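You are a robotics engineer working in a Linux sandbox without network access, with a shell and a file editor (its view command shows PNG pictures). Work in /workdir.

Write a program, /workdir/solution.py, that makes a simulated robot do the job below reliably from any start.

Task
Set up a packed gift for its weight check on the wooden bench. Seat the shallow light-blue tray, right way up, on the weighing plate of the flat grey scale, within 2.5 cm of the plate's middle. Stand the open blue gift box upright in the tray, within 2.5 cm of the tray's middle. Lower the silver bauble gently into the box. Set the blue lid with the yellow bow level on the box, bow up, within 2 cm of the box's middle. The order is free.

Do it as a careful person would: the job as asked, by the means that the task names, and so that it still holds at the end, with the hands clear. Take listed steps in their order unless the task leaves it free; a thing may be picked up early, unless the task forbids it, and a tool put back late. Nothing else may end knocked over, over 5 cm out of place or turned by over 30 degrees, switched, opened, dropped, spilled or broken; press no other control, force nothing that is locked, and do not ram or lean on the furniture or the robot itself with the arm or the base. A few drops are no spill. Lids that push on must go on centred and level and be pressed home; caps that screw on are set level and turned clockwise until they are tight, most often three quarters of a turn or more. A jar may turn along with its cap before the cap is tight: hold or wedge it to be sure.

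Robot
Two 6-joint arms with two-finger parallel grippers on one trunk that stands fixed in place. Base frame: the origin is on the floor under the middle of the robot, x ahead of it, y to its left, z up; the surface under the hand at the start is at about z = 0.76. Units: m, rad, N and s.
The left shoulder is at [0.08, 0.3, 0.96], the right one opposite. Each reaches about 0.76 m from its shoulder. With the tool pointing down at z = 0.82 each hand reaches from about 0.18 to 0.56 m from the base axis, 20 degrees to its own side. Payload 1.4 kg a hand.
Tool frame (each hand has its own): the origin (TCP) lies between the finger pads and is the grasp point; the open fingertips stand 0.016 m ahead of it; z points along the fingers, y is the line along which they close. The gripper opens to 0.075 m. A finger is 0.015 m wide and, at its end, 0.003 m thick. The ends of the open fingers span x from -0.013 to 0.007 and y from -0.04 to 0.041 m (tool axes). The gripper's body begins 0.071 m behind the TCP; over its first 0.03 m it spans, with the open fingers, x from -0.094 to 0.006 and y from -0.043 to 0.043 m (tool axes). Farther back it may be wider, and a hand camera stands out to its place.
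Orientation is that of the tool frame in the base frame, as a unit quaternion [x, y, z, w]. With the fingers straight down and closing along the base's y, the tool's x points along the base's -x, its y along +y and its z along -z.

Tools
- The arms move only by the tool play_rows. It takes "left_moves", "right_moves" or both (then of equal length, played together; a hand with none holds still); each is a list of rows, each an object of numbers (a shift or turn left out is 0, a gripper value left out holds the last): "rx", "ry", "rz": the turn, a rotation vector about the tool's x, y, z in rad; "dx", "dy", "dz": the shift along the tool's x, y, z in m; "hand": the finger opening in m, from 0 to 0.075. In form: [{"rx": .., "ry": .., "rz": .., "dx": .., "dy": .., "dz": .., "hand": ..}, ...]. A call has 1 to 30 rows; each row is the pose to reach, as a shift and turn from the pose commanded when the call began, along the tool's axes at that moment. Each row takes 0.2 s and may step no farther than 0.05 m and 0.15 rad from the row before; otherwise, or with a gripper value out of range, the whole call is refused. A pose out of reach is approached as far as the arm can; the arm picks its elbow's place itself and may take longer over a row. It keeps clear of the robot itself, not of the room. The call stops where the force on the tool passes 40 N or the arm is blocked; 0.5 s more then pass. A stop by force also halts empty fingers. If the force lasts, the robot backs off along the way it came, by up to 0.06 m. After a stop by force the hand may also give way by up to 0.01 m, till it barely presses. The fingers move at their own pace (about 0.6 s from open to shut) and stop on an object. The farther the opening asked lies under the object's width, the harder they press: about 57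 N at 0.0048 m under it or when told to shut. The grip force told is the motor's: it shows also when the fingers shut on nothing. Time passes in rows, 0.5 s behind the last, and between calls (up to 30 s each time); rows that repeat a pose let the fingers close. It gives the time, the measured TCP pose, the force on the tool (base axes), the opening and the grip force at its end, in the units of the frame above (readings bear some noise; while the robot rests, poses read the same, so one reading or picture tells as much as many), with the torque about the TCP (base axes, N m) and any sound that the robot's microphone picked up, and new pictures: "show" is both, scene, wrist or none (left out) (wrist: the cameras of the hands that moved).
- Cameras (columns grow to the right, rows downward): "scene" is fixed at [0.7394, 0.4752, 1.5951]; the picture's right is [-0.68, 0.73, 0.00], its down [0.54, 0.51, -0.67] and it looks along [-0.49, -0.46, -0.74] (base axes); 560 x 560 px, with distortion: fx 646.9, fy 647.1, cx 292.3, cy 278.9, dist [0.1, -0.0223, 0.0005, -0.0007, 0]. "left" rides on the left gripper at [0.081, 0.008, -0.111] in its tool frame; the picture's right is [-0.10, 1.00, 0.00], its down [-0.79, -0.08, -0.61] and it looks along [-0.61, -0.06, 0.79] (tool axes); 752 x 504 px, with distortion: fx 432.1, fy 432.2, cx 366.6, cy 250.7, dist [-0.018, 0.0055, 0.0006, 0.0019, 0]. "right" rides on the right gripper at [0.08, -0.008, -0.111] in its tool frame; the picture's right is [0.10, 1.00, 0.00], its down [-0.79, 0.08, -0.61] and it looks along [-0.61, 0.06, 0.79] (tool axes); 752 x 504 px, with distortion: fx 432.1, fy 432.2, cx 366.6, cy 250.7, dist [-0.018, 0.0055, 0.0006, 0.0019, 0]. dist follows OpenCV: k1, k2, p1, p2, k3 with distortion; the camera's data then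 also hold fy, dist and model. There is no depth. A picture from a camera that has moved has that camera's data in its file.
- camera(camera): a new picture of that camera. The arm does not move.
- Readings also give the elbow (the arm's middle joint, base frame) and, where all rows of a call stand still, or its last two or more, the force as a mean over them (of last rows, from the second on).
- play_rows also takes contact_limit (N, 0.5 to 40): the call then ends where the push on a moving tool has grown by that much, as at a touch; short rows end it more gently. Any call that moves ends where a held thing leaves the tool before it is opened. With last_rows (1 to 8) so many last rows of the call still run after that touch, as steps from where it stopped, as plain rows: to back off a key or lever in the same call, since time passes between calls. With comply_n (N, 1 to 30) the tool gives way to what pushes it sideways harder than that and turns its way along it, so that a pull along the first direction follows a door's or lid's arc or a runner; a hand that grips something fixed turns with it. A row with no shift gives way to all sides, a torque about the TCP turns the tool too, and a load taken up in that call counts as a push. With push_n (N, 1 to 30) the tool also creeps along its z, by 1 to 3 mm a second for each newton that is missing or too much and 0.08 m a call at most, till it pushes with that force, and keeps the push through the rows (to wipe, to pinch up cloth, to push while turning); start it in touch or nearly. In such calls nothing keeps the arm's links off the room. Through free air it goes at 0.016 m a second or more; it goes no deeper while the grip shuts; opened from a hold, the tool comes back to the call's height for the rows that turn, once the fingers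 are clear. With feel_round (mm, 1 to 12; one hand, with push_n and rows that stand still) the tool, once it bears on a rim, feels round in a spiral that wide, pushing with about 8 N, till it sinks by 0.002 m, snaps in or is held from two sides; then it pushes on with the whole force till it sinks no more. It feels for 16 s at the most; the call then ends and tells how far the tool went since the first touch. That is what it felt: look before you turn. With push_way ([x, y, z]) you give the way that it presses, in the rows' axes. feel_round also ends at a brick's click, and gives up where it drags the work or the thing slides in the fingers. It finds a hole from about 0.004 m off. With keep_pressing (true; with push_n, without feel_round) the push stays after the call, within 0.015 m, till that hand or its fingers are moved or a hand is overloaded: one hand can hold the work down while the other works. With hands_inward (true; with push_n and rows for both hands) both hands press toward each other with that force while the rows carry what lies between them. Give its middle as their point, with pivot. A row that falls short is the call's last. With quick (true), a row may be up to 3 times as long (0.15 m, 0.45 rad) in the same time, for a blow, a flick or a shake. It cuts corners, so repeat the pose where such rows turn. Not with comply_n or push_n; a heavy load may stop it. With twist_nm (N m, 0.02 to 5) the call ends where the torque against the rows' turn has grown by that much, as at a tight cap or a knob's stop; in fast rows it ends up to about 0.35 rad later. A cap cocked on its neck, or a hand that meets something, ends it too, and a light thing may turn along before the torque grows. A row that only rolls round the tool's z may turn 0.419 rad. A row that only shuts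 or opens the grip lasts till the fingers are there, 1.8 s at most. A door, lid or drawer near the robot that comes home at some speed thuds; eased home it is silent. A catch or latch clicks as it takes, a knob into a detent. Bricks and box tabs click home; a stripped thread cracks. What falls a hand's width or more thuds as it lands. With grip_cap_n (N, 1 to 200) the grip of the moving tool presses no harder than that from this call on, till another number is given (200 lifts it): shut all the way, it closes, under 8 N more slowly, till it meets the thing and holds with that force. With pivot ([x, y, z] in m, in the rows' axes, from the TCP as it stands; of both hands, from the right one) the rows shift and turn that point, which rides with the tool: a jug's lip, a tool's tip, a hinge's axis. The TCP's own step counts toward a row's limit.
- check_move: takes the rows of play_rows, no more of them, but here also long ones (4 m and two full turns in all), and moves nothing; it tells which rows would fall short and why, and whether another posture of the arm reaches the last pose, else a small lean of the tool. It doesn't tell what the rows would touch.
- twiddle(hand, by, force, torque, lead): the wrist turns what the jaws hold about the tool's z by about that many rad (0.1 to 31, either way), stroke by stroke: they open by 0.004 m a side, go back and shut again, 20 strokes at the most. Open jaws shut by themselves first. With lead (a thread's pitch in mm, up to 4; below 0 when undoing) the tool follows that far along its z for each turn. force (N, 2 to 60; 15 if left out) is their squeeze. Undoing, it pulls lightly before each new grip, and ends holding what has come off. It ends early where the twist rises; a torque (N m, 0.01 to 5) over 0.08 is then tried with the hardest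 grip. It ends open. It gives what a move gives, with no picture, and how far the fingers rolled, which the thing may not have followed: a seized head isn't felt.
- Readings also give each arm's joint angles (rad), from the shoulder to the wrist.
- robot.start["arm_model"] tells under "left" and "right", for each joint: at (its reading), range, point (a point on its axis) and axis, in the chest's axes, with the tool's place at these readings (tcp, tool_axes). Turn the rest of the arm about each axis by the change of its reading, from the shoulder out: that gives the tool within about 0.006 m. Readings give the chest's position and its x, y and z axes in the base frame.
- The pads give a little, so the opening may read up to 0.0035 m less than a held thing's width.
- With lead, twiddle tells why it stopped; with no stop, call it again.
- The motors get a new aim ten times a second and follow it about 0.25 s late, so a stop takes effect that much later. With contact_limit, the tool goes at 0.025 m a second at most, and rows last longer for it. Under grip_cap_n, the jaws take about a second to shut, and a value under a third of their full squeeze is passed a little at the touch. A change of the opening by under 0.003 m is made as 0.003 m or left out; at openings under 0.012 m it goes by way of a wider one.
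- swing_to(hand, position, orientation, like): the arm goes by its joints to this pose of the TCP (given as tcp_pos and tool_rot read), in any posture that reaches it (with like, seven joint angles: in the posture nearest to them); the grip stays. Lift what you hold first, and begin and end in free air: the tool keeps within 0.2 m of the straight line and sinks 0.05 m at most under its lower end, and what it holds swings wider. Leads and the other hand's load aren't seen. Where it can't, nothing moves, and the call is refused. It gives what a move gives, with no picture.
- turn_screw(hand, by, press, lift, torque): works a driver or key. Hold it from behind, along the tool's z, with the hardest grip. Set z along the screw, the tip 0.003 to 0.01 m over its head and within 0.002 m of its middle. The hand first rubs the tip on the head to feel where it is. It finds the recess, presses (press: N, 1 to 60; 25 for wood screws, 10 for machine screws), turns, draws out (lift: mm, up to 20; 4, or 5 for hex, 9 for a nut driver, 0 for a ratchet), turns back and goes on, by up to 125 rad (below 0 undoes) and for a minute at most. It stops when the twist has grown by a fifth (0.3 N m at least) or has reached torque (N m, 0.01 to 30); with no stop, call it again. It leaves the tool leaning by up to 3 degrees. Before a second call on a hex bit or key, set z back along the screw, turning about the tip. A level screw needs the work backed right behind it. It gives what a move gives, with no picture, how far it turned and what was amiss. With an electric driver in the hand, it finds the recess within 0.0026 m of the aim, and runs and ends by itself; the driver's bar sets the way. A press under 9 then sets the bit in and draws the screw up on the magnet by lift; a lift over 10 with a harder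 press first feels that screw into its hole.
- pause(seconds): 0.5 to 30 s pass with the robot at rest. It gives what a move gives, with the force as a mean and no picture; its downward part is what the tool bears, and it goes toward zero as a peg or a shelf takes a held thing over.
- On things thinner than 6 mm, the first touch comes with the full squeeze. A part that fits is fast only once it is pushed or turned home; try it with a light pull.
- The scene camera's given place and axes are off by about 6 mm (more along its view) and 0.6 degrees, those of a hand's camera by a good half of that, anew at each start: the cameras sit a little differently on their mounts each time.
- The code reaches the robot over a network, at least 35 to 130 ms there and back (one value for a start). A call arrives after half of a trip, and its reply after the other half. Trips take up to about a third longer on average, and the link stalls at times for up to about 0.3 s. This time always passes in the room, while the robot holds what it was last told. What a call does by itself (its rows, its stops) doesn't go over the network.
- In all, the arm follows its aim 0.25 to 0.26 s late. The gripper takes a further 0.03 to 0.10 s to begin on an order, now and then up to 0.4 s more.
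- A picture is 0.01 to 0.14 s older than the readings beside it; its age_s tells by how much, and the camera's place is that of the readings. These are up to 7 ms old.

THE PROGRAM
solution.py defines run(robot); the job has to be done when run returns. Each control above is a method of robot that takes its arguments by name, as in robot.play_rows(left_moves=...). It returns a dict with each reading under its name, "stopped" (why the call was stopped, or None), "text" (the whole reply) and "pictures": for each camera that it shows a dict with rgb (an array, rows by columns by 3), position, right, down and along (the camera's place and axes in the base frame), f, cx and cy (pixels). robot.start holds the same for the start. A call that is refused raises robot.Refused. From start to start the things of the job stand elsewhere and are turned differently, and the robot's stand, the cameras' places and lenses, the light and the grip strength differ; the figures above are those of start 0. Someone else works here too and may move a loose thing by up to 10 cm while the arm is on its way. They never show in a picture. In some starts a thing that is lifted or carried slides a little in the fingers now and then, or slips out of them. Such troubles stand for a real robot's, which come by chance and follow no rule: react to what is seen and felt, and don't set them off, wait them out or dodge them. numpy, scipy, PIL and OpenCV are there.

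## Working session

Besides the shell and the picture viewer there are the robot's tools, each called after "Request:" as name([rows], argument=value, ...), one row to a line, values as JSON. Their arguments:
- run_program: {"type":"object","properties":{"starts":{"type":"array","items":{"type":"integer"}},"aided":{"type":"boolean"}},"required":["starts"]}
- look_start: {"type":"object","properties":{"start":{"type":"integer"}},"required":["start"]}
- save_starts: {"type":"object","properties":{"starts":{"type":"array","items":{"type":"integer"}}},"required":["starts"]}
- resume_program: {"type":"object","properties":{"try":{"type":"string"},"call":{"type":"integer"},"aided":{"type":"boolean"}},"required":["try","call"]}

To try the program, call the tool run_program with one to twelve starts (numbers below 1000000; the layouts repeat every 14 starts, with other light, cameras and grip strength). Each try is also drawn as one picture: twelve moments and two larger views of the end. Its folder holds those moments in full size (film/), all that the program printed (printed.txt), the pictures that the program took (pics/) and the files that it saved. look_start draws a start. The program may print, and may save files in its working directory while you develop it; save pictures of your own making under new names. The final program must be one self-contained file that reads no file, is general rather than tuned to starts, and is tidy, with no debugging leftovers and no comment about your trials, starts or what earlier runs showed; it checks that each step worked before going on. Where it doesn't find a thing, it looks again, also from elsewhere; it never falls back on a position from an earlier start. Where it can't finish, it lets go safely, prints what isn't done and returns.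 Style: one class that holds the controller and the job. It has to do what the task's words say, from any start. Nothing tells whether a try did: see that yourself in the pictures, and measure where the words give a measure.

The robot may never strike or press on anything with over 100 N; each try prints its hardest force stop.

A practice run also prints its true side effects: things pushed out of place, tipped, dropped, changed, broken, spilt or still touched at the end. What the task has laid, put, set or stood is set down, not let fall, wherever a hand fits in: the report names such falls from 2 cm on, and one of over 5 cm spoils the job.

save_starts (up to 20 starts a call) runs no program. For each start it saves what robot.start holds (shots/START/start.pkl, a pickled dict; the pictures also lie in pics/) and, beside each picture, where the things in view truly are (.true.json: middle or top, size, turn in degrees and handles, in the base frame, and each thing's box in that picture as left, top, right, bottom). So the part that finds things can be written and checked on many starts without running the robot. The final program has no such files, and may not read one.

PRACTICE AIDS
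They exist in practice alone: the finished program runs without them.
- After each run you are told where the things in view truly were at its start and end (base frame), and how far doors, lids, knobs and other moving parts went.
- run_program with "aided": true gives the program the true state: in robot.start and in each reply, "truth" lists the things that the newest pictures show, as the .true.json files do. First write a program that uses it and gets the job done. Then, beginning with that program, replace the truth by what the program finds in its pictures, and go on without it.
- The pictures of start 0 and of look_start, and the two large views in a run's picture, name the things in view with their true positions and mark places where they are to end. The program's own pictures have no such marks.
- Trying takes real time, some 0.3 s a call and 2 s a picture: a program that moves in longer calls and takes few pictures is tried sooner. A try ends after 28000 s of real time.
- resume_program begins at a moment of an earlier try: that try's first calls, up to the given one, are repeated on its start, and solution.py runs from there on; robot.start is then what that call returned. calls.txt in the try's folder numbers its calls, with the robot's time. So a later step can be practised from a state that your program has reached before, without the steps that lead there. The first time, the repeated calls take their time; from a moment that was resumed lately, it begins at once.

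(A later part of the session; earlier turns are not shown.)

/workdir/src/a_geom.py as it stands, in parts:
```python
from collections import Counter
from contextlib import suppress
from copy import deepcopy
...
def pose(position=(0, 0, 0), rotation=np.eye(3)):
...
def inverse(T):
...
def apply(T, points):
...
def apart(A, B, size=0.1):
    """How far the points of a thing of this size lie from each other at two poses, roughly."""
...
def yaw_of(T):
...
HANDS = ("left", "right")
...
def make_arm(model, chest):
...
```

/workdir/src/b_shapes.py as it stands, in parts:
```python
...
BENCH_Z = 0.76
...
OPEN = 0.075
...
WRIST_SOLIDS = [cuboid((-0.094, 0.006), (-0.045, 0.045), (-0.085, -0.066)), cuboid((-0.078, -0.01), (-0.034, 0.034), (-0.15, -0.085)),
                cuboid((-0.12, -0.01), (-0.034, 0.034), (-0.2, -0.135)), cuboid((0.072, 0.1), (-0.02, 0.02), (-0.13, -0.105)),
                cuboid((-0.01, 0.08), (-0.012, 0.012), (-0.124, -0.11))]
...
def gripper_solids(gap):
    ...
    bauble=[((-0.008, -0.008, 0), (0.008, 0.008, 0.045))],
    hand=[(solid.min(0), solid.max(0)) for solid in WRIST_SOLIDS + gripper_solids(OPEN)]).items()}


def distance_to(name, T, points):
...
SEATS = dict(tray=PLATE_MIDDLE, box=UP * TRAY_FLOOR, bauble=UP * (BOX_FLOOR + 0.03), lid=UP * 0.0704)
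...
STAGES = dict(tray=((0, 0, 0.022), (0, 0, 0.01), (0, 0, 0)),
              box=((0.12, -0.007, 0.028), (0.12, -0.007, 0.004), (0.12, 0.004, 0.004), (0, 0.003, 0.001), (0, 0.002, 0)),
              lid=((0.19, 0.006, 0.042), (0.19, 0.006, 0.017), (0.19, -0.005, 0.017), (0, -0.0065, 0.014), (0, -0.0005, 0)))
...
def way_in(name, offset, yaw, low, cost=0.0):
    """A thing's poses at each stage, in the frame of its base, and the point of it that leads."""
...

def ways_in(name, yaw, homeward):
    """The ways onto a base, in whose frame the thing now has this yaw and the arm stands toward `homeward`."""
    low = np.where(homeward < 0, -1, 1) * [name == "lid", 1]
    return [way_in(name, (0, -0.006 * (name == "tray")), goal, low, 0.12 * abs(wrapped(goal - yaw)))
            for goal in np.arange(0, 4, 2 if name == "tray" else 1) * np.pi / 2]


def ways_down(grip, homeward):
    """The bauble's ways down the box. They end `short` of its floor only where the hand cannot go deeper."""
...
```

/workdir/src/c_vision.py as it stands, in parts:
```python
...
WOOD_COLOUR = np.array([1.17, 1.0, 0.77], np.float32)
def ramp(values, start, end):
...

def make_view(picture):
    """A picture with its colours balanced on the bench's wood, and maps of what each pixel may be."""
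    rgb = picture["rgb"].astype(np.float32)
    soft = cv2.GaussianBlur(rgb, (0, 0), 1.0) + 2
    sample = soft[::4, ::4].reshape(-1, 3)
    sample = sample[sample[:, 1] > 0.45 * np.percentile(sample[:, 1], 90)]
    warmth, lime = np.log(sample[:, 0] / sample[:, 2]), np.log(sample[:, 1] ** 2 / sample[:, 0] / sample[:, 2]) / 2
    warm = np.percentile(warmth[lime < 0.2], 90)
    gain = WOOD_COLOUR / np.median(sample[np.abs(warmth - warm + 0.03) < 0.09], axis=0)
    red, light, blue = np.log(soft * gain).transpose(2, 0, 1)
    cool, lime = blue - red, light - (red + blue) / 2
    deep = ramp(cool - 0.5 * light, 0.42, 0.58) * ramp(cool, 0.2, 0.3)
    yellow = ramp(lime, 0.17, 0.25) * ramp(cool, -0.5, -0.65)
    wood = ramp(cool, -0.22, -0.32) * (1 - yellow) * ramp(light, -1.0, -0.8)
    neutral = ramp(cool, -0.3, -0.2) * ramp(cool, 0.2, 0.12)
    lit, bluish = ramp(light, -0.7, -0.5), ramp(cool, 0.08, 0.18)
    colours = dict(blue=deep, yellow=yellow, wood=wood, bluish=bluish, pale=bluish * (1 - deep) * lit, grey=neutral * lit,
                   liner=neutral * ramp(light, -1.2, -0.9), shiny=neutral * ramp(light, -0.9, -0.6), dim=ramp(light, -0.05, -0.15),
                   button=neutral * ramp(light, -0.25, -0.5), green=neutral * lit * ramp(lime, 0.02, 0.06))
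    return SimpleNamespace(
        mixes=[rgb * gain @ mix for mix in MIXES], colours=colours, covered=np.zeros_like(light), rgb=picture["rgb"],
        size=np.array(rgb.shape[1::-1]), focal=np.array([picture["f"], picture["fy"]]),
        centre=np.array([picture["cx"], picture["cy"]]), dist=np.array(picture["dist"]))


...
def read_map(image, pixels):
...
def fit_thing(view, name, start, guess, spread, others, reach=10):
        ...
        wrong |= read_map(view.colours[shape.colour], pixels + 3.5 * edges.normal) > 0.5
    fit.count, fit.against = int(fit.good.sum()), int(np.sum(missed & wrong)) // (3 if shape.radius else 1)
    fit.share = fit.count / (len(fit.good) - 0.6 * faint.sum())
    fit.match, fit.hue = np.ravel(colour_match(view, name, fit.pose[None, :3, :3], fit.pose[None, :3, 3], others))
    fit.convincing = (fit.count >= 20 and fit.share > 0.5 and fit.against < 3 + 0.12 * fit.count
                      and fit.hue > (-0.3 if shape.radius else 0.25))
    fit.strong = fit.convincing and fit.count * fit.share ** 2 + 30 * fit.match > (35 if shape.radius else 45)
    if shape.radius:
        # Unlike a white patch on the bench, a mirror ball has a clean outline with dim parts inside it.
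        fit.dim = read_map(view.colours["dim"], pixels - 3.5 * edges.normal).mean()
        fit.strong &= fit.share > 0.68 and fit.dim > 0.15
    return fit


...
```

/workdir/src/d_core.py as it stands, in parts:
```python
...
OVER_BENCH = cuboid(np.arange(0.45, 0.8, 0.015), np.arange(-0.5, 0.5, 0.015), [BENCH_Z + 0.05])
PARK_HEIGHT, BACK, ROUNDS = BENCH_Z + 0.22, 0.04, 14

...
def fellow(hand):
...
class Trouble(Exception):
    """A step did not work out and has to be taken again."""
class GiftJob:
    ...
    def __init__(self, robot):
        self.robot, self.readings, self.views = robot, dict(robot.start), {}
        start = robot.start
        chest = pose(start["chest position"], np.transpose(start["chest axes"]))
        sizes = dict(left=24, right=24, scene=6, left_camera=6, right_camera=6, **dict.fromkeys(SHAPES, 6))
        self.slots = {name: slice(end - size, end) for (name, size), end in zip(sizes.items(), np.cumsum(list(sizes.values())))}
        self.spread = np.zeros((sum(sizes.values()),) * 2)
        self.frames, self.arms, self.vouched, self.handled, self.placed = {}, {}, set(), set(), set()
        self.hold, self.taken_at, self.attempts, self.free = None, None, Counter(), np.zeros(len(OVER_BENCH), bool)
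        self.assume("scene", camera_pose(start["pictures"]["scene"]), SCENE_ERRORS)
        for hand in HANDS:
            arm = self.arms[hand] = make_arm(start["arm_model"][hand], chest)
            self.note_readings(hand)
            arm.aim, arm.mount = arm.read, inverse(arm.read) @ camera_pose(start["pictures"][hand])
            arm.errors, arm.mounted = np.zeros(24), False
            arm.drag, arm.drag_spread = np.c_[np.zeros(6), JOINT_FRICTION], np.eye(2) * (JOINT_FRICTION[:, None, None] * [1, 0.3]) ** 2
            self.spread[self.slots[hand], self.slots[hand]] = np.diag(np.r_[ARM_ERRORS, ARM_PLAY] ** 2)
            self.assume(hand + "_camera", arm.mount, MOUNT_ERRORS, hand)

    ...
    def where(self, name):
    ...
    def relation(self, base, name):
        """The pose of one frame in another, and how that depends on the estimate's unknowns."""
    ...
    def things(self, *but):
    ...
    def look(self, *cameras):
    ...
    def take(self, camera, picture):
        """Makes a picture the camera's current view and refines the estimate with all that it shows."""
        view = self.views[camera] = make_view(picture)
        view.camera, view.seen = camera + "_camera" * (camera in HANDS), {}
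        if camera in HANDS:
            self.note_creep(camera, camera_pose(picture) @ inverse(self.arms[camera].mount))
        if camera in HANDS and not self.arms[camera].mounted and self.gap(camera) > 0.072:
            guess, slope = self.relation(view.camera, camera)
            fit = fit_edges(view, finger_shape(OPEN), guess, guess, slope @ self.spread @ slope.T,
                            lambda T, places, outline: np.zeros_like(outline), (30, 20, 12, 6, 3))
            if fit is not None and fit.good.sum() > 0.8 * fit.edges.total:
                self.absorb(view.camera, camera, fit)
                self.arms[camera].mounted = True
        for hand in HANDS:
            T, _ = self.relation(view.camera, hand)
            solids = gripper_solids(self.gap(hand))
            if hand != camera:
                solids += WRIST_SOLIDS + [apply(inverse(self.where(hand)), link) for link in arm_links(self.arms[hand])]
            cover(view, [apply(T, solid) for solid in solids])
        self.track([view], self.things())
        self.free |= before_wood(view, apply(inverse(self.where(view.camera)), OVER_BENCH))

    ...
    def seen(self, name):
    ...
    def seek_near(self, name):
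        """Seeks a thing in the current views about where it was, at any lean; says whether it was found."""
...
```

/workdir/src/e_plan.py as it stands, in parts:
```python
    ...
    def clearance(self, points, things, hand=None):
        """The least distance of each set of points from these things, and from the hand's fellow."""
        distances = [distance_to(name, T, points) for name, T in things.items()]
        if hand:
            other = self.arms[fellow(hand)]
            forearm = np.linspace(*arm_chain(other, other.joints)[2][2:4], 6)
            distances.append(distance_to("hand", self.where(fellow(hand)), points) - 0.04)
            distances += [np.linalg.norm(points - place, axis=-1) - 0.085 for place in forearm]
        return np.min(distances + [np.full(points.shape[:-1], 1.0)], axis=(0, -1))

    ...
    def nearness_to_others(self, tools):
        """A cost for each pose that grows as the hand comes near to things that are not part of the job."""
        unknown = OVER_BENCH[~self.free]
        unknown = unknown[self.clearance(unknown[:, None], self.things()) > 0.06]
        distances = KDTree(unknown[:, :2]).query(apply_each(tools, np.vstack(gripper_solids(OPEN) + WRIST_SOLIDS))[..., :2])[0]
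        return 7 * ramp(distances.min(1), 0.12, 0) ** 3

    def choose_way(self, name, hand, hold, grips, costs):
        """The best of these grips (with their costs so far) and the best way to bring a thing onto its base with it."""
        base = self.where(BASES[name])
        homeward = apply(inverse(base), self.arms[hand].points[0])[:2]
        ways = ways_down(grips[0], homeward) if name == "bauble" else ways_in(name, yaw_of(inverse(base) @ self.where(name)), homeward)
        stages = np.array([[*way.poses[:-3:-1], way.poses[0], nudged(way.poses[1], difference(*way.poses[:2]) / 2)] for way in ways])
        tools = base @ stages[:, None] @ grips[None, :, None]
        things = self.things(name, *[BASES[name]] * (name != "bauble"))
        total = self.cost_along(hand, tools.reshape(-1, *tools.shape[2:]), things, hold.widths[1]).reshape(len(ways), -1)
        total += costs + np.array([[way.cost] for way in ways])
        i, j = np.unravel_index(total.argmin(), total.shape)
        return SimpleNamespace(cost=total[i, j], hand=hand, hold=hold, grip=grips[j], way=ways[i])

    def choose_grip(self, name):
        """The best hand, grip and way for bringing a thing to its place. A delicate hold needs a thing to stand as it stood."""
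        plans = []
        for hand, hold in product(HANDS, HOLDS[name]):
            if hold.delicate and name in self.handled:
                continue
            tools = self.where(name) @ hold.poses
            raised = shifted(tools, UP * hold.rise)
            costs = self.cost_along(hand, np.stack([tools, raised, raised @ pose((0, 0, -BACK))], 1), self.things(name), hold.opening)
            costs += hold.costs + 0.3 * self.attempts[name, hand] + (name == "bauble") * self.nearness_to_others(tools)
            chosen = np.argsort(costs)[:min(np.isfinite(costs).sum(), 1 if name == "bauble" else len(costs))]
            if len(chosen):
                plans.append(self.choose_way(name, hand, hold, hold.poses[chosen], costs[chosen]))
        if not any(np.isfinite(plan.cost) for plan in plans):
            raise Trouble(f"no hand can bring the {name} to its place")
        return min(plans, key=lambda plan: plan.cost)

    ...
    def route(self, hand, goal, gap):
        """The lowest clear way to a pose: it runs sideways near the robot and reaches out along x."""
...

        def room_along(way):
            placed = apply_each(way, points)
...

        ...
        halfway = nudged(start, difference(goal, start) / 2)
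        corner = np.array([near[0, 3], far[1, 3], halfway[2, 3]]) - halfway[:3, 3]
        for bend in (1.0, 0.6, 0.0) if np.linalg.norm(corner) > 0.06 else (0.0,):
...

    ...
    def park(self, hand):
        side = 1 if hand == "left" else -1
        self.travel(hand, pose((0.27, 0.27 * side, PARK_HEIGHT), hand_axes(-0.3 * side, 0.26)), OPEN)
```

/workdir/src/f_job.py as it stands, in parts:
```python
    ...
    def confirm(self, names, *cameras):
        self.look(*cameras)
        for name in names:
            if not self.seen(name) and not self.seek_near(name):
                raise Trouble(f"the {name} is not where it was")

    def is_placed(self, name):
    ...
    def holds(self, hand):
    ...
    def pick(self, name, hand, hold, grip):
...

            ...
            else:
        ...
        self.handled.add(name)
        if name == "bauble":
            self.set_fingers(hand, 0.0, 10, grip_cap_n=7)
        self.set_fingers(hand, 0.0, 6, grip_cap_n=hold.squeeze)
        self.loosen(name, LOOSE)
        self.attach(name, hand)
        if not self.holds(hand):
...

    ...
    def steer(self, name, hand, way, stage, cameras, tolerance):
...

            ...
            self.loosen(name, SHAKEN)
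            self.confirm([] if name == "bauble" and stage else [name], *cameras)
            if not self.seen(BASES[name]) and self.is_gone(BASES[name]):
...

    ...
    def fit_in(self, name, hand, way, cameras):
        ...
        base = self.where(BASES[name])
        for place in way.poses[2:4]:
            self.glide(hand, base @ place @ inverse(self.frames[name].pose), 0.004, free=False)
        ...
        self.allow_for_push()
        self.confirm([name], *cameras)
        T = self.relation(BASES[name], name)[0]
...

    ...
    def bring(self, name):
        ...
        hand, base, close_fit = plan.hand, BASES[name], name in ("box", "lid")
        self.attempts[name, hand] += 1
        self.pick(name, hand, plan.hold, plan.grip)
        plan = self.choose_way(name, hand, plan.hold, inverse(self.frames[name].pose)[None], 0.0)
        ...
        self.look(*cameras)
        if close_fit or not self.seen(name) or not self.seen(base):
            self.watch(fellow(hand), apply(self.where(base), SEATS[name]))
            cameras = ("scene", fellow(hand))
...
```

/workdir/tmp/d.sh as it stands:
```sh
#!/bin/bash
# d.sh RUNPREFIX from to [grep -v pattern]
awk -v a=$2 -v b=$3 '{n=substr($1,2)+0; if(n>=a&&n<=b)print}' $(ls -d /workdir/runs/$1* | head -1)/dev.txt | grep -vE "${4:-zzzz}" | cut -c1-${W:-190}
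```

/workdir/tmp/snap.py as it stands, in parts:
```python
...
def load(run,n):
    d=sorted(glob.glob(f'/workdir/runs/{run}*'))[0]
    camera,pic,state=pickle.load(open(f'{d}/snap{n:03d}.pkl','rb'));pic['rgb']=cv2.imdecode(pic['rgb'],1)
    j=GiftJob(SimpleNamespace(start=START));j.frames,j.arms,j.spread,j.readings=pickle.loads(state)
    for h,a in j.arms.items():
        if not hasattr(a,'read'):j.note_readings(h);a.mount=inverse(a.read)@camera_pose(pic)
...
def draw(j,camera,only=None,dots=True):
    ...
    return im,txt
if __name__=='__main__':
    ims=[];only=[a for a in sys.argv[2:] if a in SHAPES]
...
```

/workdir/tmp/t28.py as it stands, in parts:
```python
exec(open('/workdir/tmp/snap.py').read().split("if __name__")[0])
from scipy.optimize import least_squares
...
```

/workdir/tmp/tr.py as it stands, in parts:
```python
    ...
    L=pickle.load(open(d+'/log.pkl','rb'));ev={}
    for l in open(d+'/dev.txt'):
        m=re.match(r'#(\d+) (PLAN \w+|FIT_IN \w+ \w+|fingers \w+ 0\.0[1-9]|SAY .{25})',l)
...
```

View /workdir/tmp/a.png

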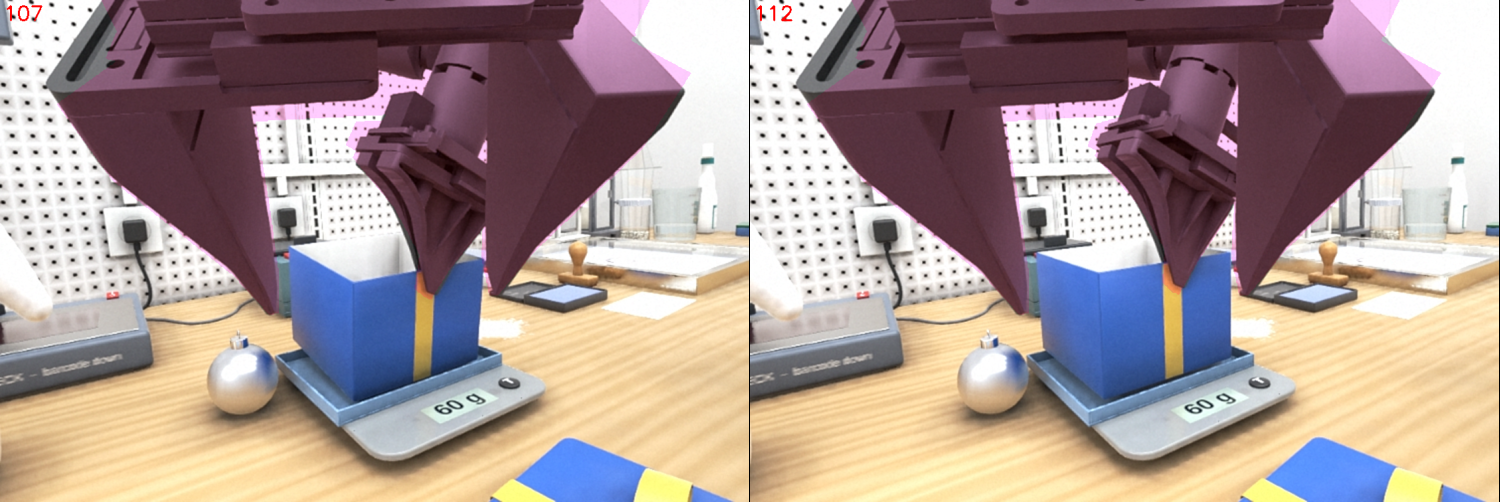

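```bash
cd /workdir && python3 tmp/snap.py 024_start14 222 225 bauble; W=200 tmp/d.sh 024_start14 268 345 'SURVEY|look scene|settle|in hand' | head -60
```

```text
222 left  (bauble:27/20/0.27/-0.18/-0.60)
225 right  (bauble:18/0/1.00/-0.12/0.65)
#268 look right pic 133  lid:89/0/1.00/0.98/s3 tray:28/0/1.00/0.90/s1 box:21/0/1.00/0.96/s4 scale:59/0/1.00/0.89/s5
#268    truth tray [0.544, 0.036, 0.784] [0.778, 0.79] -91.0 0 est [541.9  36.5 778.3] yaw 89.5 lean 0.2
#268    truth box [0.544, 0.036, 0.828] [0.78, 0.877] -91.0 0 est [541.7  36.3 780.2] yaw 89.1 lean 0.4
#268    truth bauble [0.596, 0.157, 0.797] [0.757, 0.838] 178.0 4 est [593.5 157.8 789.3] yaw 0.4 lean 0.9
#268    truth lid [0.291, 0.076, 0.786] [0.76, 0.812] -81.0 0 est [288.2  75.1 760.1] yaw 99.1 lean 0.1
#268    truth scale [0.54, 0.03, 0.769] [0.76, 0.778] -90.0 0 est [537.3  31.2 759.9] yaw -89.6 lean 0.4
#268 placed {'tray', 'box'} tray [ -5.1 -13.4   0.4] 0.2 box [-0.2  0.2 -0.1] 0.1
#268 PLAN bauble left tilt 37>37 hd -80>-1 at [-8.  0.] seat [ 0. -8.  0.] c9.53
#270 glide left 364 to [587. 189. 867.] top 980 err [-7.8 -4.6  4.4 -0.7  2.1  0.8] F [-9.0, -2.6, 0.5] gap 0.075
#272 look left pic 135  (lid:19/0/1.00/0.70) tray:46/0/0.96/0.88/s2 box:90/0/1.00/0.98/s3 scale:66/0/0.99/0.57/s6 bauble:86/3/0.87/0.86/s1
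#272    truth bauble [0.596, 0.157, 0.797] [0.757, 0.838] 178.0 4 est [593.6 157.7 789. ] yaw 0.4 lean 0.9
#273 glide left 42 to [592. 166. 835.] top 870 err [ 5.2  7.8 -2.4  0.1 -1.   0.3] F [1.9, 0.9, 1.4] gap 0.075
#277 look left pic 137  tray:47/0/1.00/0.88/s1 box:65/0/0.70/0.88/s0 scale:53/0/0.84/0.76/s2 bauble:106/2/0.88/0.93/s5
#277    truth bauble [0.596, 0.157, 0.797] [0.757, 0.838] 178.0 4 est [593.5 157.7 789.4] yaw 0.4 lean 0.9
#285 look left pic 139  tray:47/0/1.00/0.88/s0 box:66/1/0.70/0.95/s1 scale:53/0/0.96/0.83/s5 bauble:111/1/0.93/0.96/s1
#285    truth bauble [0.596, 0.157, 0.797] [0.757, 0.838] 178.0 4 est [593.5 157.6 789.2] yaw 0.4 lean 0.9
#286 glide left 41 to [592. 166. 793.] top 834 err [ 0.4 -1.1  0.6 -0.1 -0.1 -0.1] F [2.0, 0.7, 1.6] gap 0.075
#288 look left pic 141  tray:39/0/0.97/0.76/s0 box:46/0/0.92/0.73/s1 (scale:41/0/0.72/0.25) bauble:107/1/0.89/0.54/s1
#288    truth bauble [0.596, 0.157, 0.797] [0.757, 0.838] 178.0 4 est [593.5 157.6 789.2] yaw 0.4 lean 0.9
#289 fingers left 0.0 {'grip_cap_n': 7} -> 0.059 10.2 
#290 fingers left 0.0 {'grip_cap_n': 12} -> 0.059 10.6 
#291 glide left 20 to [593. 165. 813.] top 813 err [ 0.3  1.  -1.   0.1 -0.1  0.1] F [-0.3, -0.4, -2.0] gap 0.059
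#293 look left pic 143  tray:49/0/0.98/0.85/s2 box:49/0/0.77/0.93/s0 scale:28/0/0.80/0.83/s5 bauble:76/1/0.86/0.58/s0
#293    truth bauble [0.598, 0.157, 0.815] [0.775, 0.855] 178.0 4 est [595.4 158.  807.2] yaw 0.5 lean 1.0
#293 WAY tilt 37 hd -1 seat [ 0. -8.  0.] c3.08
#295 glide left 229 to [525.  38. 923.] top 940 err [ 1.  -0.8  3.9  0.  -0.3 -0.1] F [-2.8, 2.2, 0.3] gap 0.059
#297 look left pic 145  (box:16/0/1.00/0.97) bauble:74/0/0.82/0.82/s2
#299 look left pic 147  (box:16/0/1.00/0.97) bauble:74/0/0.82/0.82/s1
#299    truth bauble [0.536, 0.037, 0.929] [0.888, 0.971] -103.0 7 est [535.3  36.1 921.3] yaw 79.1 lean 10.0
#300 glide left 75 to [542.  37. 855.] top 926 err [ 1.1  0.3  1.4 -0.3 -0.1  0.2] F [-5.1, 3.7, -0.8] gap 0.059
#304 look left pic 149  box:140/0/0.98/0.30/s2 bauble:22/5/0.52/-0.10/s7
#308 look left pic 151  box:92/0/0.69/0.41/s28 bauble:26/3/0.63/-0.07/s0
#314 look left pic 153  box:84/0/0.63/0.27/s14 (bauble:23/4/0.53/-0.31)
#315 glide left 36 to [543.  38. 821.] top 857 err [ 0.1  0.5  0.9 -0.   0.5  0.1] F [-0.7, -0.9, 2.5] gap 0.059
#316 fingers left 0.0655 {} -> 0.065 0.1 
#317 glide left 38 to [543.  38. 858.] top 858 err [ 0.7 -0.7  0.1 -0.1  0.2  0. ] F [1.0, -0.7, -1.5] gap 0.065
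#318 glide left 74 to [526.  39. 928.] top 928 err [ 0.7 -0.   1.7 -0.1  0.   0.2] F [3.5, -3.0, 0.1] gap 0.065
#320 look left pic 155  (bauble:36/0/0.88/0.80)
#322 glide left 355 to [270. 270. 980.] top 980 err [-0.1  0.4  0.3 -0.2 -0.  -0.2] F [-1.7, -0.8, -2.1] gap 0.075
#324 look left pic 157  lid:141/0/0.97/0.95/s0 tray:28/0/1.00/0.91/s1 box:30/0/1.00/0.98/s1 scale:31/0/0.91/0.57/s2 (bauble:7/0/0.78/0.85)
#325 look right pic 158  lid:86/0/0.97/0.98/s2 tray:27/0/1.00/0.90/s2 box:21/0/1.00/0.96/s8 scale:56/0/0.98/0.88/s3
#325 seek bauble False  []
#327 glide left 271 to [465.  85. 951.] top 980 err [ 0.1 -0.   0.   0.2 -0.   0.7] F [-4.8, 2.2, -1.1] gap 0.075
#328 look left pic 159  tray:34/0/1.00/0.90/s3 box:145/0/0.97/0.93/s2 scale:28/0/1.00/0.36/s9 (bauble:48/0/0.86/0.60)
#328 seek bauble False  []
#329 glide left 153 to [536. 210. 897.] top 951 err [-0.1 -1.1  2.   0.2 -0.4  0. ] F [-5.8, 0.9, -0.5] gap 0.075
#330 look left pic 160  tray:85/0/1.00/0.91/s1 box:86/0/0.99/0.98/s1 (scale:17/0/0.81/0.77)
#330 seek bauble False  []
#331 glide left 286 to [270. 270. 980.] top 980 err [-0.3 -0.3 -1.4 -0.3  0.1 -0.4] F [-2.7, 0.2, -1.6] gap 0.075
#332 glide right 211 to [ 455. -224.  898.] top 980 err [ 1.7 -0.7  1.9 -0.  -0.6  0.2] F [-3.6, -0.4, -0.6] gap 0.075
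#333 look right pic 161  tray:25/0/1.00/0.91/s0 box:34/0/1.00/0.98/s2 scale:64/0/0.96/0.85/s6
#333 seek bauble False  []
#334 glide right 208 to [ 270. -270.  980.] top 980 err [ 1.   0.2 -2.4 -0.5  0.4 -0.5] F [-2.0, 0.5, -2.1] gap 0.075
#335 glide left 101 to [302. 303. 897.] top 979 err [ 0.2  1.6 -0.5  0.2  0.2  0.4] F [0.6, 0.0, 1.2] gap 0.075
#336 look left pic 162  lid:28/0/0.65/0.90/s10 tray:40/0/1.00/0.85/s1 box:60/0/1.00/0.98/s0 scale:54/0/1.00/0.72/s4
#336 seek bauble False  []
#337 glide left 103 to [270. 270. 980.] top 980 err [-1.5 -1.5 -0.4 -0.2 -0.4 -0.2] F [-3.0, 0.3, -2.0] gap 0.075
#338 glide right 205 to [292. -90. 898.] top 978 err [ 1.6  0.5  3.9  0.7 -0.3 -0.4] F [-0.6, 0.8, 2.2] gap 0.075
#339 look right pic 163  lid:160/0/0.95/0.95/s9 tray:52/0/0.93/0.90/s2 box:76/0/1.00/0.98/s1 scale:83/0/0.97/0.67/s5
#339 seek bauble False  []
```

View /workdir/tmp/a.png

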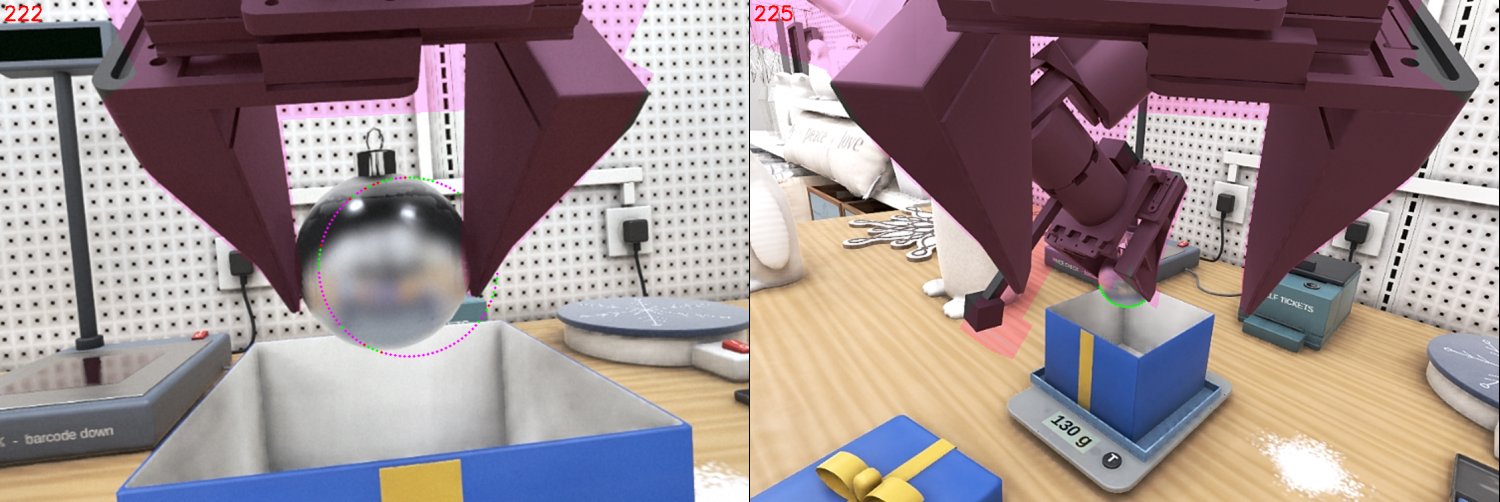

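```bash
cd /workdir && cat > tmp/t32.py <<'EOF'
import pickle,sys,glob,numpy as np,cv2
np.set_printoptions(precision=2,suppress=True,linewidth=200)
for run in sys.argv[1:]:
  for d in sorted(glob.glob('/workdir/runs/'+run)):
    out={}
    for f in sorted(glob.glob(d+'/snap*.pkl'),key=lambda f:(int(f.split('snap')[1][:3]))):
        c,p,_=pickle.load(open(f,'rb'));rgb=cv2.imdecode(p['rgb'],1).astype(np.float32)
        soft=cv2.GaussianBlur(rgb,(0,0),1.0)+2;s=soft[::4,::4].reshape(-1,3);n=len(s)
        s=s[s[:,1]>0.45*np.percentile(s[:,1],90)]
        w,l=np.log(s[:,0]/s[:,2]),np.log(s[:,1]**2/s[:,0]/s[:,2])/2
        warm=np.percentile(w[l<0.2],90);sel=np.abs(w-warm+0.03)<0.09;m=np.median(s[sel],0)
        out.setdefault(c,[]).append((int(f.split('snap')[1][:3]),warm,sel.sum()/n,m[1],np.log(m[0]/m[2]),np.log(m[1]**2/m[0]/m[2])/2))
    for c,v in out.items():
        v=np.array(v);print(d[-12:],c,'first',v[0,1:],'warm',np.percentile(v[:,1],[0,10,50,90,100]),'G',np.percentile(v[:,3],[0,10,50,90,100]).round(),'low:',[int(r[0]) for r in v if r[1]<np.median(v[:,1])-0.1])
EOF
python3 tmp/t32.py '024_start14' '024_start34' '024_start22' '024_start16' '023_start1*' '021_start4' '021_start10'
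```

```text
/024_start14 scene first [  0.52   0.24 156.97   0.49   0.05] warm [0.51 0.51 0.51 0.52 0.52] G [157. 161. 164. 164. 165.] low: []
/024_start14 left first [  0.47   0.45 209.82   0.44   0.07] warm [0.04 0.38 0.45 0.49 0.5 ] G [153. 177. 208. 223. 239.] low: [41, 222, 255, 304, 308, 314]
/024_start14 right first [  0.49   0.36 192.95   0.45   0.06] warm [0.35 0.39 0.48 0.49 0.5 ] G [162. 177. 188. 199. 206.] low: [90]
/024_start34 scene first [  0.36   0.3  164.06   0.33   0.03] warm [0.34 0.35 0.35 0.36 0.36] G [164. 166. 169. 171. 172.] low: []
/024_start34 left first [  0.51   0.49 170.84   0.46   0.06] warm [0.04 0.1  0.49 0.51 0.52] G [141. 145. 158. 182. 216.] low: [136, 142, 146, 152, 174, 178, 182]
/024_start34 right first [  0.37   0.35 174.26   0.34   0.05] warm [0.37 0.38 0.38 0.4  0.4 ] G [157. 161. 170. 179. 187.] low: []
/024_start22 scene first [  0.54   0.3  158.52   0.51   0.06] warm [0.53 0.53 0.54 0.54 0.54] G [159. 159. 162. 164. 164.] low: []
/024_start22 left first [  0.58   0.42 168.07   0.53   0.08] warm [0.14 0.49 0.57 0.61 0.62] G [125. 144. 164. 179. 196.] low: [119, 164, 168]
/024_start22 right first [  0.57   0.34 170.96   0.51   0.08] warm [0.53 0.53 0.56 0.58 0.58] G [159. 162. 170. 178. 180.] low: []
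/024_start16 scene first [  0.5    0.22 163.36   0.48   0.06] warm [0.49 0.49 0.5  0.5  0.5 ] G [163. 164. 166. 167. 168.] low: []
/024_start16 left first [  0.52   0.41 190.39   0.48   0.08] warm [0.33 0.46 0.52 0.56 0.58] G [133. 165. 180. 196. 206.] low: [119]
/024_start16 right first [  0.53   0.28 181.82   0.49   0.07] warm [0.39 0.45 0.54 0.57 0.58] G [139. 161. 174. 192. 200.] low: [153]
s/023_start1 scene first [  0.39   0.22 165.78   0.37   0.03] warm [0.38 0.38 0.38 0.39 0.39] G [166. 168. 169. 171. 171.] low: []
s/023_start1 left first [  0.5    0.33 197.12   0.46   0.03] warm [0.16 0.46 0.52 0.57 0.6 ] G [132. 155. 185. 197. 213.] low: [118, 124]
s/023_start1 right first [  0.39   0.35 183.22   0.33   0.03] warm [-0.01  0.08  0.37  0.39  0.4 ] G [175. 182. 192. 219. 229.] low: [159, 162, 165, 169, 173]
/023_start17 scene first [  0.54   0.3  186.2    0.52   0.08] warm [0.54 0.54 0.54 0.54 0.54] G [186. 186. 187. 190. 191.] low: []
/023_start17 left first [  0.69   0.48 147.97   0.65   0.1 ] warm [0.24 0.65 0.67 0.69 0.69] G [121. 127. 150. 167. 182.] low: [110]
/023_start17 right first [  0.59   0.41 156.54   0.55   0.09] warm [0.21 0.42 0.59 0.62 0.62] G [143. 144. 156. 174. 175.] low: [145, 148, 152, 156, 160]
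/023_start19 scene first [  0.62   0.33 179.22   0.57   0.07] warm [0.61 0.61 0.61 0.63 0.63] G [176. 176. 180. 181. 183.] low: []
/023_start19 left first [  0.64   0.41 184.88   0.59   0.1 ] warm [0.21 0.28 0.61 0.66 0.73] G [108. 158. 185. 196. 209.] low: [111, 114, 120, 125, 131, 170, 173]
/023_start19 right first [  0.6    0.35 160.77   0.55   0.07] warm [0.51 0.53 0.57 0.6  0.61] G [159. 167. 183. 190. 200.] low: []
s/021_start4 scene first [  0.51   0.34 159.76   0.48   0.06] warm [0.5  0.51 0.51 0.52 0.52] G [156. 156. 159. 161. 162.] low: []
s/021_start4 left first [  0.52   0.4  179.28   0.48   0.06] warm [0.07 0.22 0.51 0.53 0.53] G [137. 148. 170. 200. 223.] low: [119, 124, 127, 132]
s/021_start4 right first [  0.53   0.51 175.87   0.48   0.05] warm [0.08 0.27 0.5  0.52 0.53] G [154. 156. 177. 191. 211.] low: [153, 157, 161, 165, 169]
/021_start10 scene first [  0.39   0.34 184.8    0.36   0.04] warm [0.39 0.4  0.4  0.41 0.41] G [178. 178. 180. 183. 185.] low: []
/021_start10 left first [  0.48   0.38 179.82   0.44   0.06] warm [0.06 0.28 0.48 0.49 0.5 ] G [138. 149. 171. 193. 214.] low: [160, 164, 167, 172]
/021_start10 right first [  0.42   0.46 188.12   0.38   0.05] warm [-0.    0.04  0.4   0.42  0.42] G [167. 181. 194. 226. 235.] low: [186, 190, 194, 198, 202]
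```

```bash
cd /workdir && python3 - <<'EOF'
def sub(path,a,b):
    s=open(path).read();assert s.count(a)==1,(path,a,s.count(a));open(path,'w').write(s.replace(a,b))
B,C,D,E,F='src/b_shapes.py','src/c_vision.py','src/d_core.py','src/e_plan.py','src/f_job.py'
sub(C,'''def make_view(picture):
    """A picture with its colours balanced on the bench's wood, and maps of what each pixel may be."""
    rgb = picture["rgb"].astype(np.float32)
    soft = cv2.GaussianBlur(rgb, (0, 0), 1.0) + 2
    sample = soft[::4, ::4].reshape(-1, 3)
    sample = sample[sample[:, 1] > 0.45 * np.percentile(sample[:, 1], 90)]
    warmth, lime = np.log(sample[:, 0] / sample[:, 2]), np.log(sample[:, 1] ** 2 / sample[:, 0] / sample[:, 2]) / 2
    warm = np.percentile(warmth[lime < 0.2], 90)
    gain = WOOD_COLOUR / np.median(sample[np.abs(warmth - warm + 0.03) < 0.09], axis=0)
    red, light, blue = np.log(soft * gain).transpose(2, 0, 1)
''','''def softened(picture):
    return cv2.GaussianBlur(picture["rgb"].astype(np.float32), (0, 0), 1.0) + 2


def wood_in(picture, known=None):
    """The colour of the bench's wood in a picture. Where little of it shows, its `known` colour in that camera prevails."""
    sample = softened(picture)[::4, ::4].reshape(-1, 3)
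    sample = sample[sample[:, 1] > 0.45 * np.percentile(sample[:, 1], 90)]
    warmth, lime = np.log(sample[:, 0] / sample[:, 2]), np.log(sample[:, 1] ** 2 / sample[:, 0] / sample[:, 2]) / 2
    if known is None:
        return np.median(sample[np.abs(warmth - np.percentile(warmth[lime < 0.2], 90) + 0.03) < 0.09], axis=0)
    return np.median(np.vstack([sample[np.abs(warmth - np.log(known[0] / known[2])) < 0.09], np.tile(known, (150, 1))]), axis=0)


def make_view(picture, known_wood):
    """A picture with its colours balanced on the bench's wood, and maps of what each pixel may be."""
    rgb, gain = picture["rgb"].astype(np.float32), WOOD_COLOUR / wood_in(picture, known_wood)
    red, light, blue = np.log(softened(picture) * gain).transpose(2, 0, 1)
''')
sub(D,"make_view(picture)","make_view(picture, self.wood[camera])")
sub(D,'''        self.hold, self.taken_at, self.attempts, self.free = None, None, Counter(), np.zeros(len(OVER_BENCH), bool)
''','''        self.hold, self.taken_at, self.attempts, self.free = None, None, [], np.zeros(len(OVER_BENCH), bool)
        self.wood = {camera: wood_in(picture) for camera, picture in start["pictures"].items()}
''')
sub('src/a_geom.py',"from collections import Counter\n","")
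sub(D,'''        chest = pose(start["chest position"], np.transpose(start["chest axes"]))
''','''        self.chest = pose(start["chest position"], np.transpose(start["chest axes"]))
''')
sub(D,'make_arm(start["arm_model"][hand], chest)','make_arm(start["arm_model"][hand], self.chest)')
sub(C,'''        # Unlike a white patch on the bench, a mirror ball has a clean outline with dim parts inside it.
        fit.dim = read_map(view.colours["dim"], pixels - 3.5 * edges.normal).mean()
        fit.strong &= fit.share > 0.68 and fit.dim > 0.15
''','''        # Unlike a white patch on the bench, a mirror ball has dim parts inside its outline. In the box, the outline will do.
        dim = read_map(view.colours["dim"], pixels - 3.5 * edges.normal).mean() > 0.15
        boxed = "box" in others and np.abs(apply(inverse(others["box"]), fit.pose[:3, 3]) - SEATS[name]).max() < 0.04
        fit.strong = fit.convincing and fit.share > 0.68 and (fit.strong and dim or boxed and fit.count > 30)
''')
# the robot's own body
sub(B,'''    hand=[(solid.min(0), solid.max(0)) for solid in WRIST_SOLIDS + gripper_solids(OPEN)]).items()}
''','''    hand=[(solid.min(0), solid.max(0)) for solid in WRIST_SOLIDS + gripper_solids(OPEN)],
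    chest=[((-0.3, -0.41, -0.165), (0.154, 0.41, -0.106)), ((-0.3, -0.04, -0.5), (0.04, 0.04, 0.7)),
           ((-0.3, 0.26, -0.16), (0.1, 0.34, 0.04)), ((-0.3, -0.34, -0.16), (0.1, -0.26, 0.04))]).items()}
''')
sub(E,'''and from the hand's fellow."""''','''and from the hand's fellow and the robot's chest."""''')
sub(E,'''            distances.append(distance_to("hand", self.where(fellow(hand)), points) - 0.04)
''','''            distances += [distance_to("hand", self.where(fellow(hand)), points) - 0.04, distance_to("chest", self.chest, points) - 0.024]
''')
sub(E,"corner = np.array([near[0, 3], far[1, 3], halfway[2, 3]])","corner = np.array([max(near[0, 3], PARK_REACH), far[1, 3], halfway[2, 3]])")
sub(E,"pose((0.27, 0.27 * side, PARK_HEIGHT)","pose((PARK_REACH, 0.27 * side, PARK_HEIGHT)")
sub(D,"PARK_HEIGHT, BACK, ROUNDS = BENCH_Z + 0.22, 0.04, 14","PARK_REACH, PARK_HEIGHT, BACK, ROUNDS = 0.27, BENCH_Z + 0.22, 0.04, 14")
sub(E,'''            costs += hold.costs + 0.3 * self.attempts[name, hand] + (name == "bauble") * self.nearness_to_others(tools)
''','''            costs += hold.costs + (name == "bauble") * self.nearness_to_others(tools)
            costs += sum(0.3 + 0.7 * ramp(apart(hold.poses, plan.grip), 0.06, 0)
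                         for thing, plan in self.attempts if (thing, plan.hand) == (name, hand))
''')
sub(E,"return 7 * ramp(","return 10 * ramp(")
sub(F,"        self.attempts[name, hand] += 1\n","        self.attempts.append((name, plan))\n")
# box: rest the low edge on the floor before levelling; keep away from the bauble
sub(B,"(0.12, 0.004, 0.004), (0, 0.003, 0.001), (0, 0.002, 0)),","(0.12, 0.004, 0.003), (0.11, 0.004, -0.002),\n                   (0, 0.003, -0.001), (0, 0.002, 0)),")
sub(F,"for place in way.poses[2:4]:","for place in way.poses[2:-1]:")
sub(B,'''def ways_in(name, yaw, homeward):
    """The ways onto a base, in whose frame the thing now has this yaw and the arm stands toward `homeward`."""
''','''def ways_in(name, offset, yaw, homeward):
    """The ways onto a base, in whose frame the thing now has this yaw and the arm stands toward `homeward`."""
''')
sub(B,'''way_in(name, (0, -0.006 * (name == "tray")), goal, low,''','''way_in(name, offset, goal, low,''')
sub(E,'''        ways = ways_down(grips[0], homeward) if name == "bauble" else ways_in(name, yaw_of(inverse(base) @ self.where(name)), homeward)
''','''        if name == "bauble":
            ways = ways_down(grips[0], homeward)
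        else:
            ways = ways_in(name, self.seat_offset(name), yaw_of(inverse(base) @ self.where(name)), homeward)
''')
sub(E,'''    def choose_way(self''','''    def seat_offset(self, name):
        """How far off the middle of its base a thing is set: the tray allows for the lid pushing it on, and the box
        leaves the hand room to take the bauble."""
        if name == "box":
            aside = self.relation("tray", "bauble")[0][0, 3]
            return np.array([-0.011 * np.sign(aside) * ramp(abs(aside), 0.16, 0.145), 0])
        return np.array([0, -0.005 * (name == "tray")])

    def choose_way(self''')
# a held bauble is felt rather than seen
sub(F,'''        self.look(*cameras)
        for name in names:
            if not self.seen(name) and not self.seek_near(name):
                raise Trouble(f"the {name} is not where it was")
''','''        """Looks again and makes sure of these things. Of a held bauble, which the fingers hide, their gap tells enough."""
        self.look(*cameras)
        for name in names:
            parent = self.frames[name].parent
            if not (self.seen(name) or name == "bauble" and parent in HANDS and self.holds(parent) or self.seek_near(name)):
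                raise Trouble(f"the {name} is not where it was")
''')
sub(F,'''self.confirm([] if name == "bauble" and stage else [name], *cameras)''','''self.confirm([name], *cameras)''')
sub(F,'''        if close_fit or not self.seen(name) or not self.seen(base):
''','''        if close_fit or not self.seen(base) or name == "tray" and not self.seen(name):
''')
s=open('tmp/snap.py').read()
s=s.replace("    for h,a in j.arms.items():","    for c in j.wood:\n        q=pickle.load(open(f'{d}/snap000{c}.pkl','rb'))[1];j.wood[c]=wood_in(dict(rgb=cv2.imdecode(q['rgb'],1)))\n    for h,a in j.arms.items():",1)
open('tmp/snap.py','w').write(s)
EOF
cat tmp/off.py | head -20; ./build.sh empty.py; cat > tmp/t33.py <<'EOF'
exec(open('/workdir/tmp/snap.py').read().split("if __name__")[0])
import re
for spec in sys.argv[1:]:
    run,ns=spec.split(':');d=sorted(glob.glob(f'/workdir/runs/{run}*'))[0];L=open(d+'/dev.txt').read().split('\n')
    for n in map(int,ns.split(',')):
        j,c,p=load(run,n);j.take(c,p);im,txt=draw(j,c)
        old=[l for l in L if l.startswith('#%d look'%n)][0]
        print(run,n,'OLD',re.sub(r'/s\d+','',old.split('  ',1)[-1]),'\n       NEW',txt)
EOF
python3 tmp/t33.py 024_start14:41,90,222,304,308,314,320,328 024_start34:136,142,174,178 023_start17:110,145,152 021_start4:119,127,153,165
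```

```text
import time,sys,pickle,json,numpy as np,cv2,glob
sys.path.insert(0,'/workdir/tmp')
from mos import mosaic
np.set_printoptions(precision=2,suppress=True,linewidth=200)
exec(compile(''.join(open(f).read() for f in sorted(glob.glob('/workdir/src/*.py'))),'all','exec'))
NAMES={'weighing tray':'tray','gift box':'box','box lid':'lid','parcel scale':'scale','round bauble':'bauble'}
def truth_poses(truth):
    out={}
    for t in truth:
        if t['name'] in NAMES and 'centre' in t:
            n=NAMES[t['name']];c=t['centre']
            out[n]=flat_pose(c[0],c[1],t['foot_top_z'][0]+(0.03 if n=='bauble' else 0),np.radians(t['yaw']))
    return out
def start_truth(i):
    return truth_poses(sum((json.load(open(f'/workdir/shots/{j}/pics/000_{c}.true.json'))['things'] for c in('scene','left','right') for j in range(i%14,60,14)),[]))
def start_job(i):
    s=pickle.load(open(f'/workdir/shots/{i}/start.pkl','rb'));j=GiftJob(SimpleNamespace(start=s))
    for c in ('scene','left','right'):j.take(c,s['pictures'][c])
    for n in ('scale','box','tray','lid','bauble'):j.seek(n)
    return j
024_start14 41 OLD tray:79/0/0.95/0.53 scale:55/0/0.71/0.59 
       NEW  tray:79/0/0.95/0.31/0.52 scale:55/0/0.71/0.23/0.59
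024_start14 90 OLD lid:110/0/0.95/0.93 tray:44/0/1.00/0.85 box:35/0/1.00/0.90 scale:95/0/0.86/0.95 
       NEW  lid:110/0/0.95/0.37/0.93 tray:44/0/1.00/0.06/0.85 box:35/0/1.00/0.34/0.94 scale:94/0/0.85/0.24/0.94
024_start14 222 OLD (bauble:27/20/0.27/-0.60) 
       NEW  box:77/0/1.00/0.39/0.97 bauble:69/0/0.78/0.09/0.77
024_start14 304 OLD box:140/0/0.98/0.30 bauble:22/5/0.52/-0.10 
       NEW  box:143/0/1.00/0.32/0.95 bauble:31/0/0.72/-0.00/0.67
024_start14 308 OLD box:92/0/0.69/0.41 bauble:26/3/0.63/-0.07 
       NEW  box:134/0/1.00/0.32/0.92 bauble:27/0/0.63/-0.04/0.42
024_start14 314 OLD box:84/0/0.63/0.27 (bauble:23/4/0.53/-0.31) 
       NEW  box:134/0/1.00/0.36/0.96 bauble:22/0/0.52/0.09/0.65
024_start14 320 OLD (bauble:36/0/0.88/0.80) 
       NEW  bauble:36/0/0.88/-0.09/0.77
024_start14 328 OLD tray:34/0/1.00/0.90 box:145/0/0.97/0.93 scale:28/0/1.00/0.36 (bauble:48/0/0.86/0.60) 
       NEW  tray:34/0/1.00/0.13/0.90 box:145/0/0.97/0.41/0.93 scale:28/0/1.00/0.07/0.36 bauble:47/0/0.84/-0.03/0.60
024_start34 136 OLD (box:15/5/0.18/-0.68) (bauble:23/16/0.24/-0.59) 
       NEW  box:56/0/1.00/0.46/0.97 bauble:68/0/0.78/0.06/0.70
024_start34 142 OLD (bauble:63/6/0.72/-0.60) 
       NEW  box:80/0/1.00/0.40/0.97 bauble:63/0/0.72/0.04/0.65
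024_start34 174 OLD lid:168/4/0.78/0.92 box:22/4/0.52/0.61 (scale:16/0/0.53/0.44) 
       NEW  lid:167/4/0.77/0.51/0.91 (box:32/4/0.74/0.33/0.79) (scale:16/0/0.52/0.09/0.19)
024_start34 178 OLD lid:142/9/0.70/0.95 (box:57/4/0.75/0.64) 
       NEW  lid:142/9/0.70/0.48/0.95 (box:55/5/0.73/0.32/0.66)
023_start17 110 OLD (box:27/4/0.29/-0.24) (bauble:41/15/0.40/-0.61) 
       NEW  box:79/0/1.00/0.37/0.96 bauble:66/0/0.74/-0.02/0.72
023_start17 145 OLD lid:165/3/0.98/0.85 (tray:9/0/1.00/0.40) box:32/0/1.00/0.80 scale:55/0/0.62/0.87 
       NEW  lid:165/3/0.98/0.25/0.89 tray:28/0/1.00/0.01/0.40 box:32/0/1.00/0.04/0.80 scale:55/0/0.62/0.11/0.63
023_start17 152 OLD lid:148/18/0.68/0.69 (tray:6/0/1.00/0.40) scale:40/0/0.51/0.77 
       NEW  (lid:153/29/0.70/0.30/0.81) (scale:37/0/0.47/0.06/0.56)
021_start4 119 OLD (bauble:73/6/0.77/-0.90) 
       NEW  bauble:74/0/0.78/0.26/0.97
021_start4 127 OLD box:31/1/0.53/0.93 
       NEW  (box:9/5/0.15/-0.10/0.93)
021_start4 153 OLD (lid:62/42/0.47/0.57) box:40/1/0.82/0.75 (scale:6/9/0.25/-0.07) 
       NEW  (lid:64/41/0.48/0.26/0.62) box:41/1/0.82/0.20/0.74 (scale:8/5/0.33/0.01/-0.09)
021_start4 165 OLD (lid:60/27/0.41/0.72) (tray:7/0/1.00/0.31) box:45/2/0.94/0.75 
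       NEW  (lid:87/28/0.77/0.32/0.81) (tray:8/0/1.00/0.05/0.52) (box:39/0/0.80/0.33/0.84)
```

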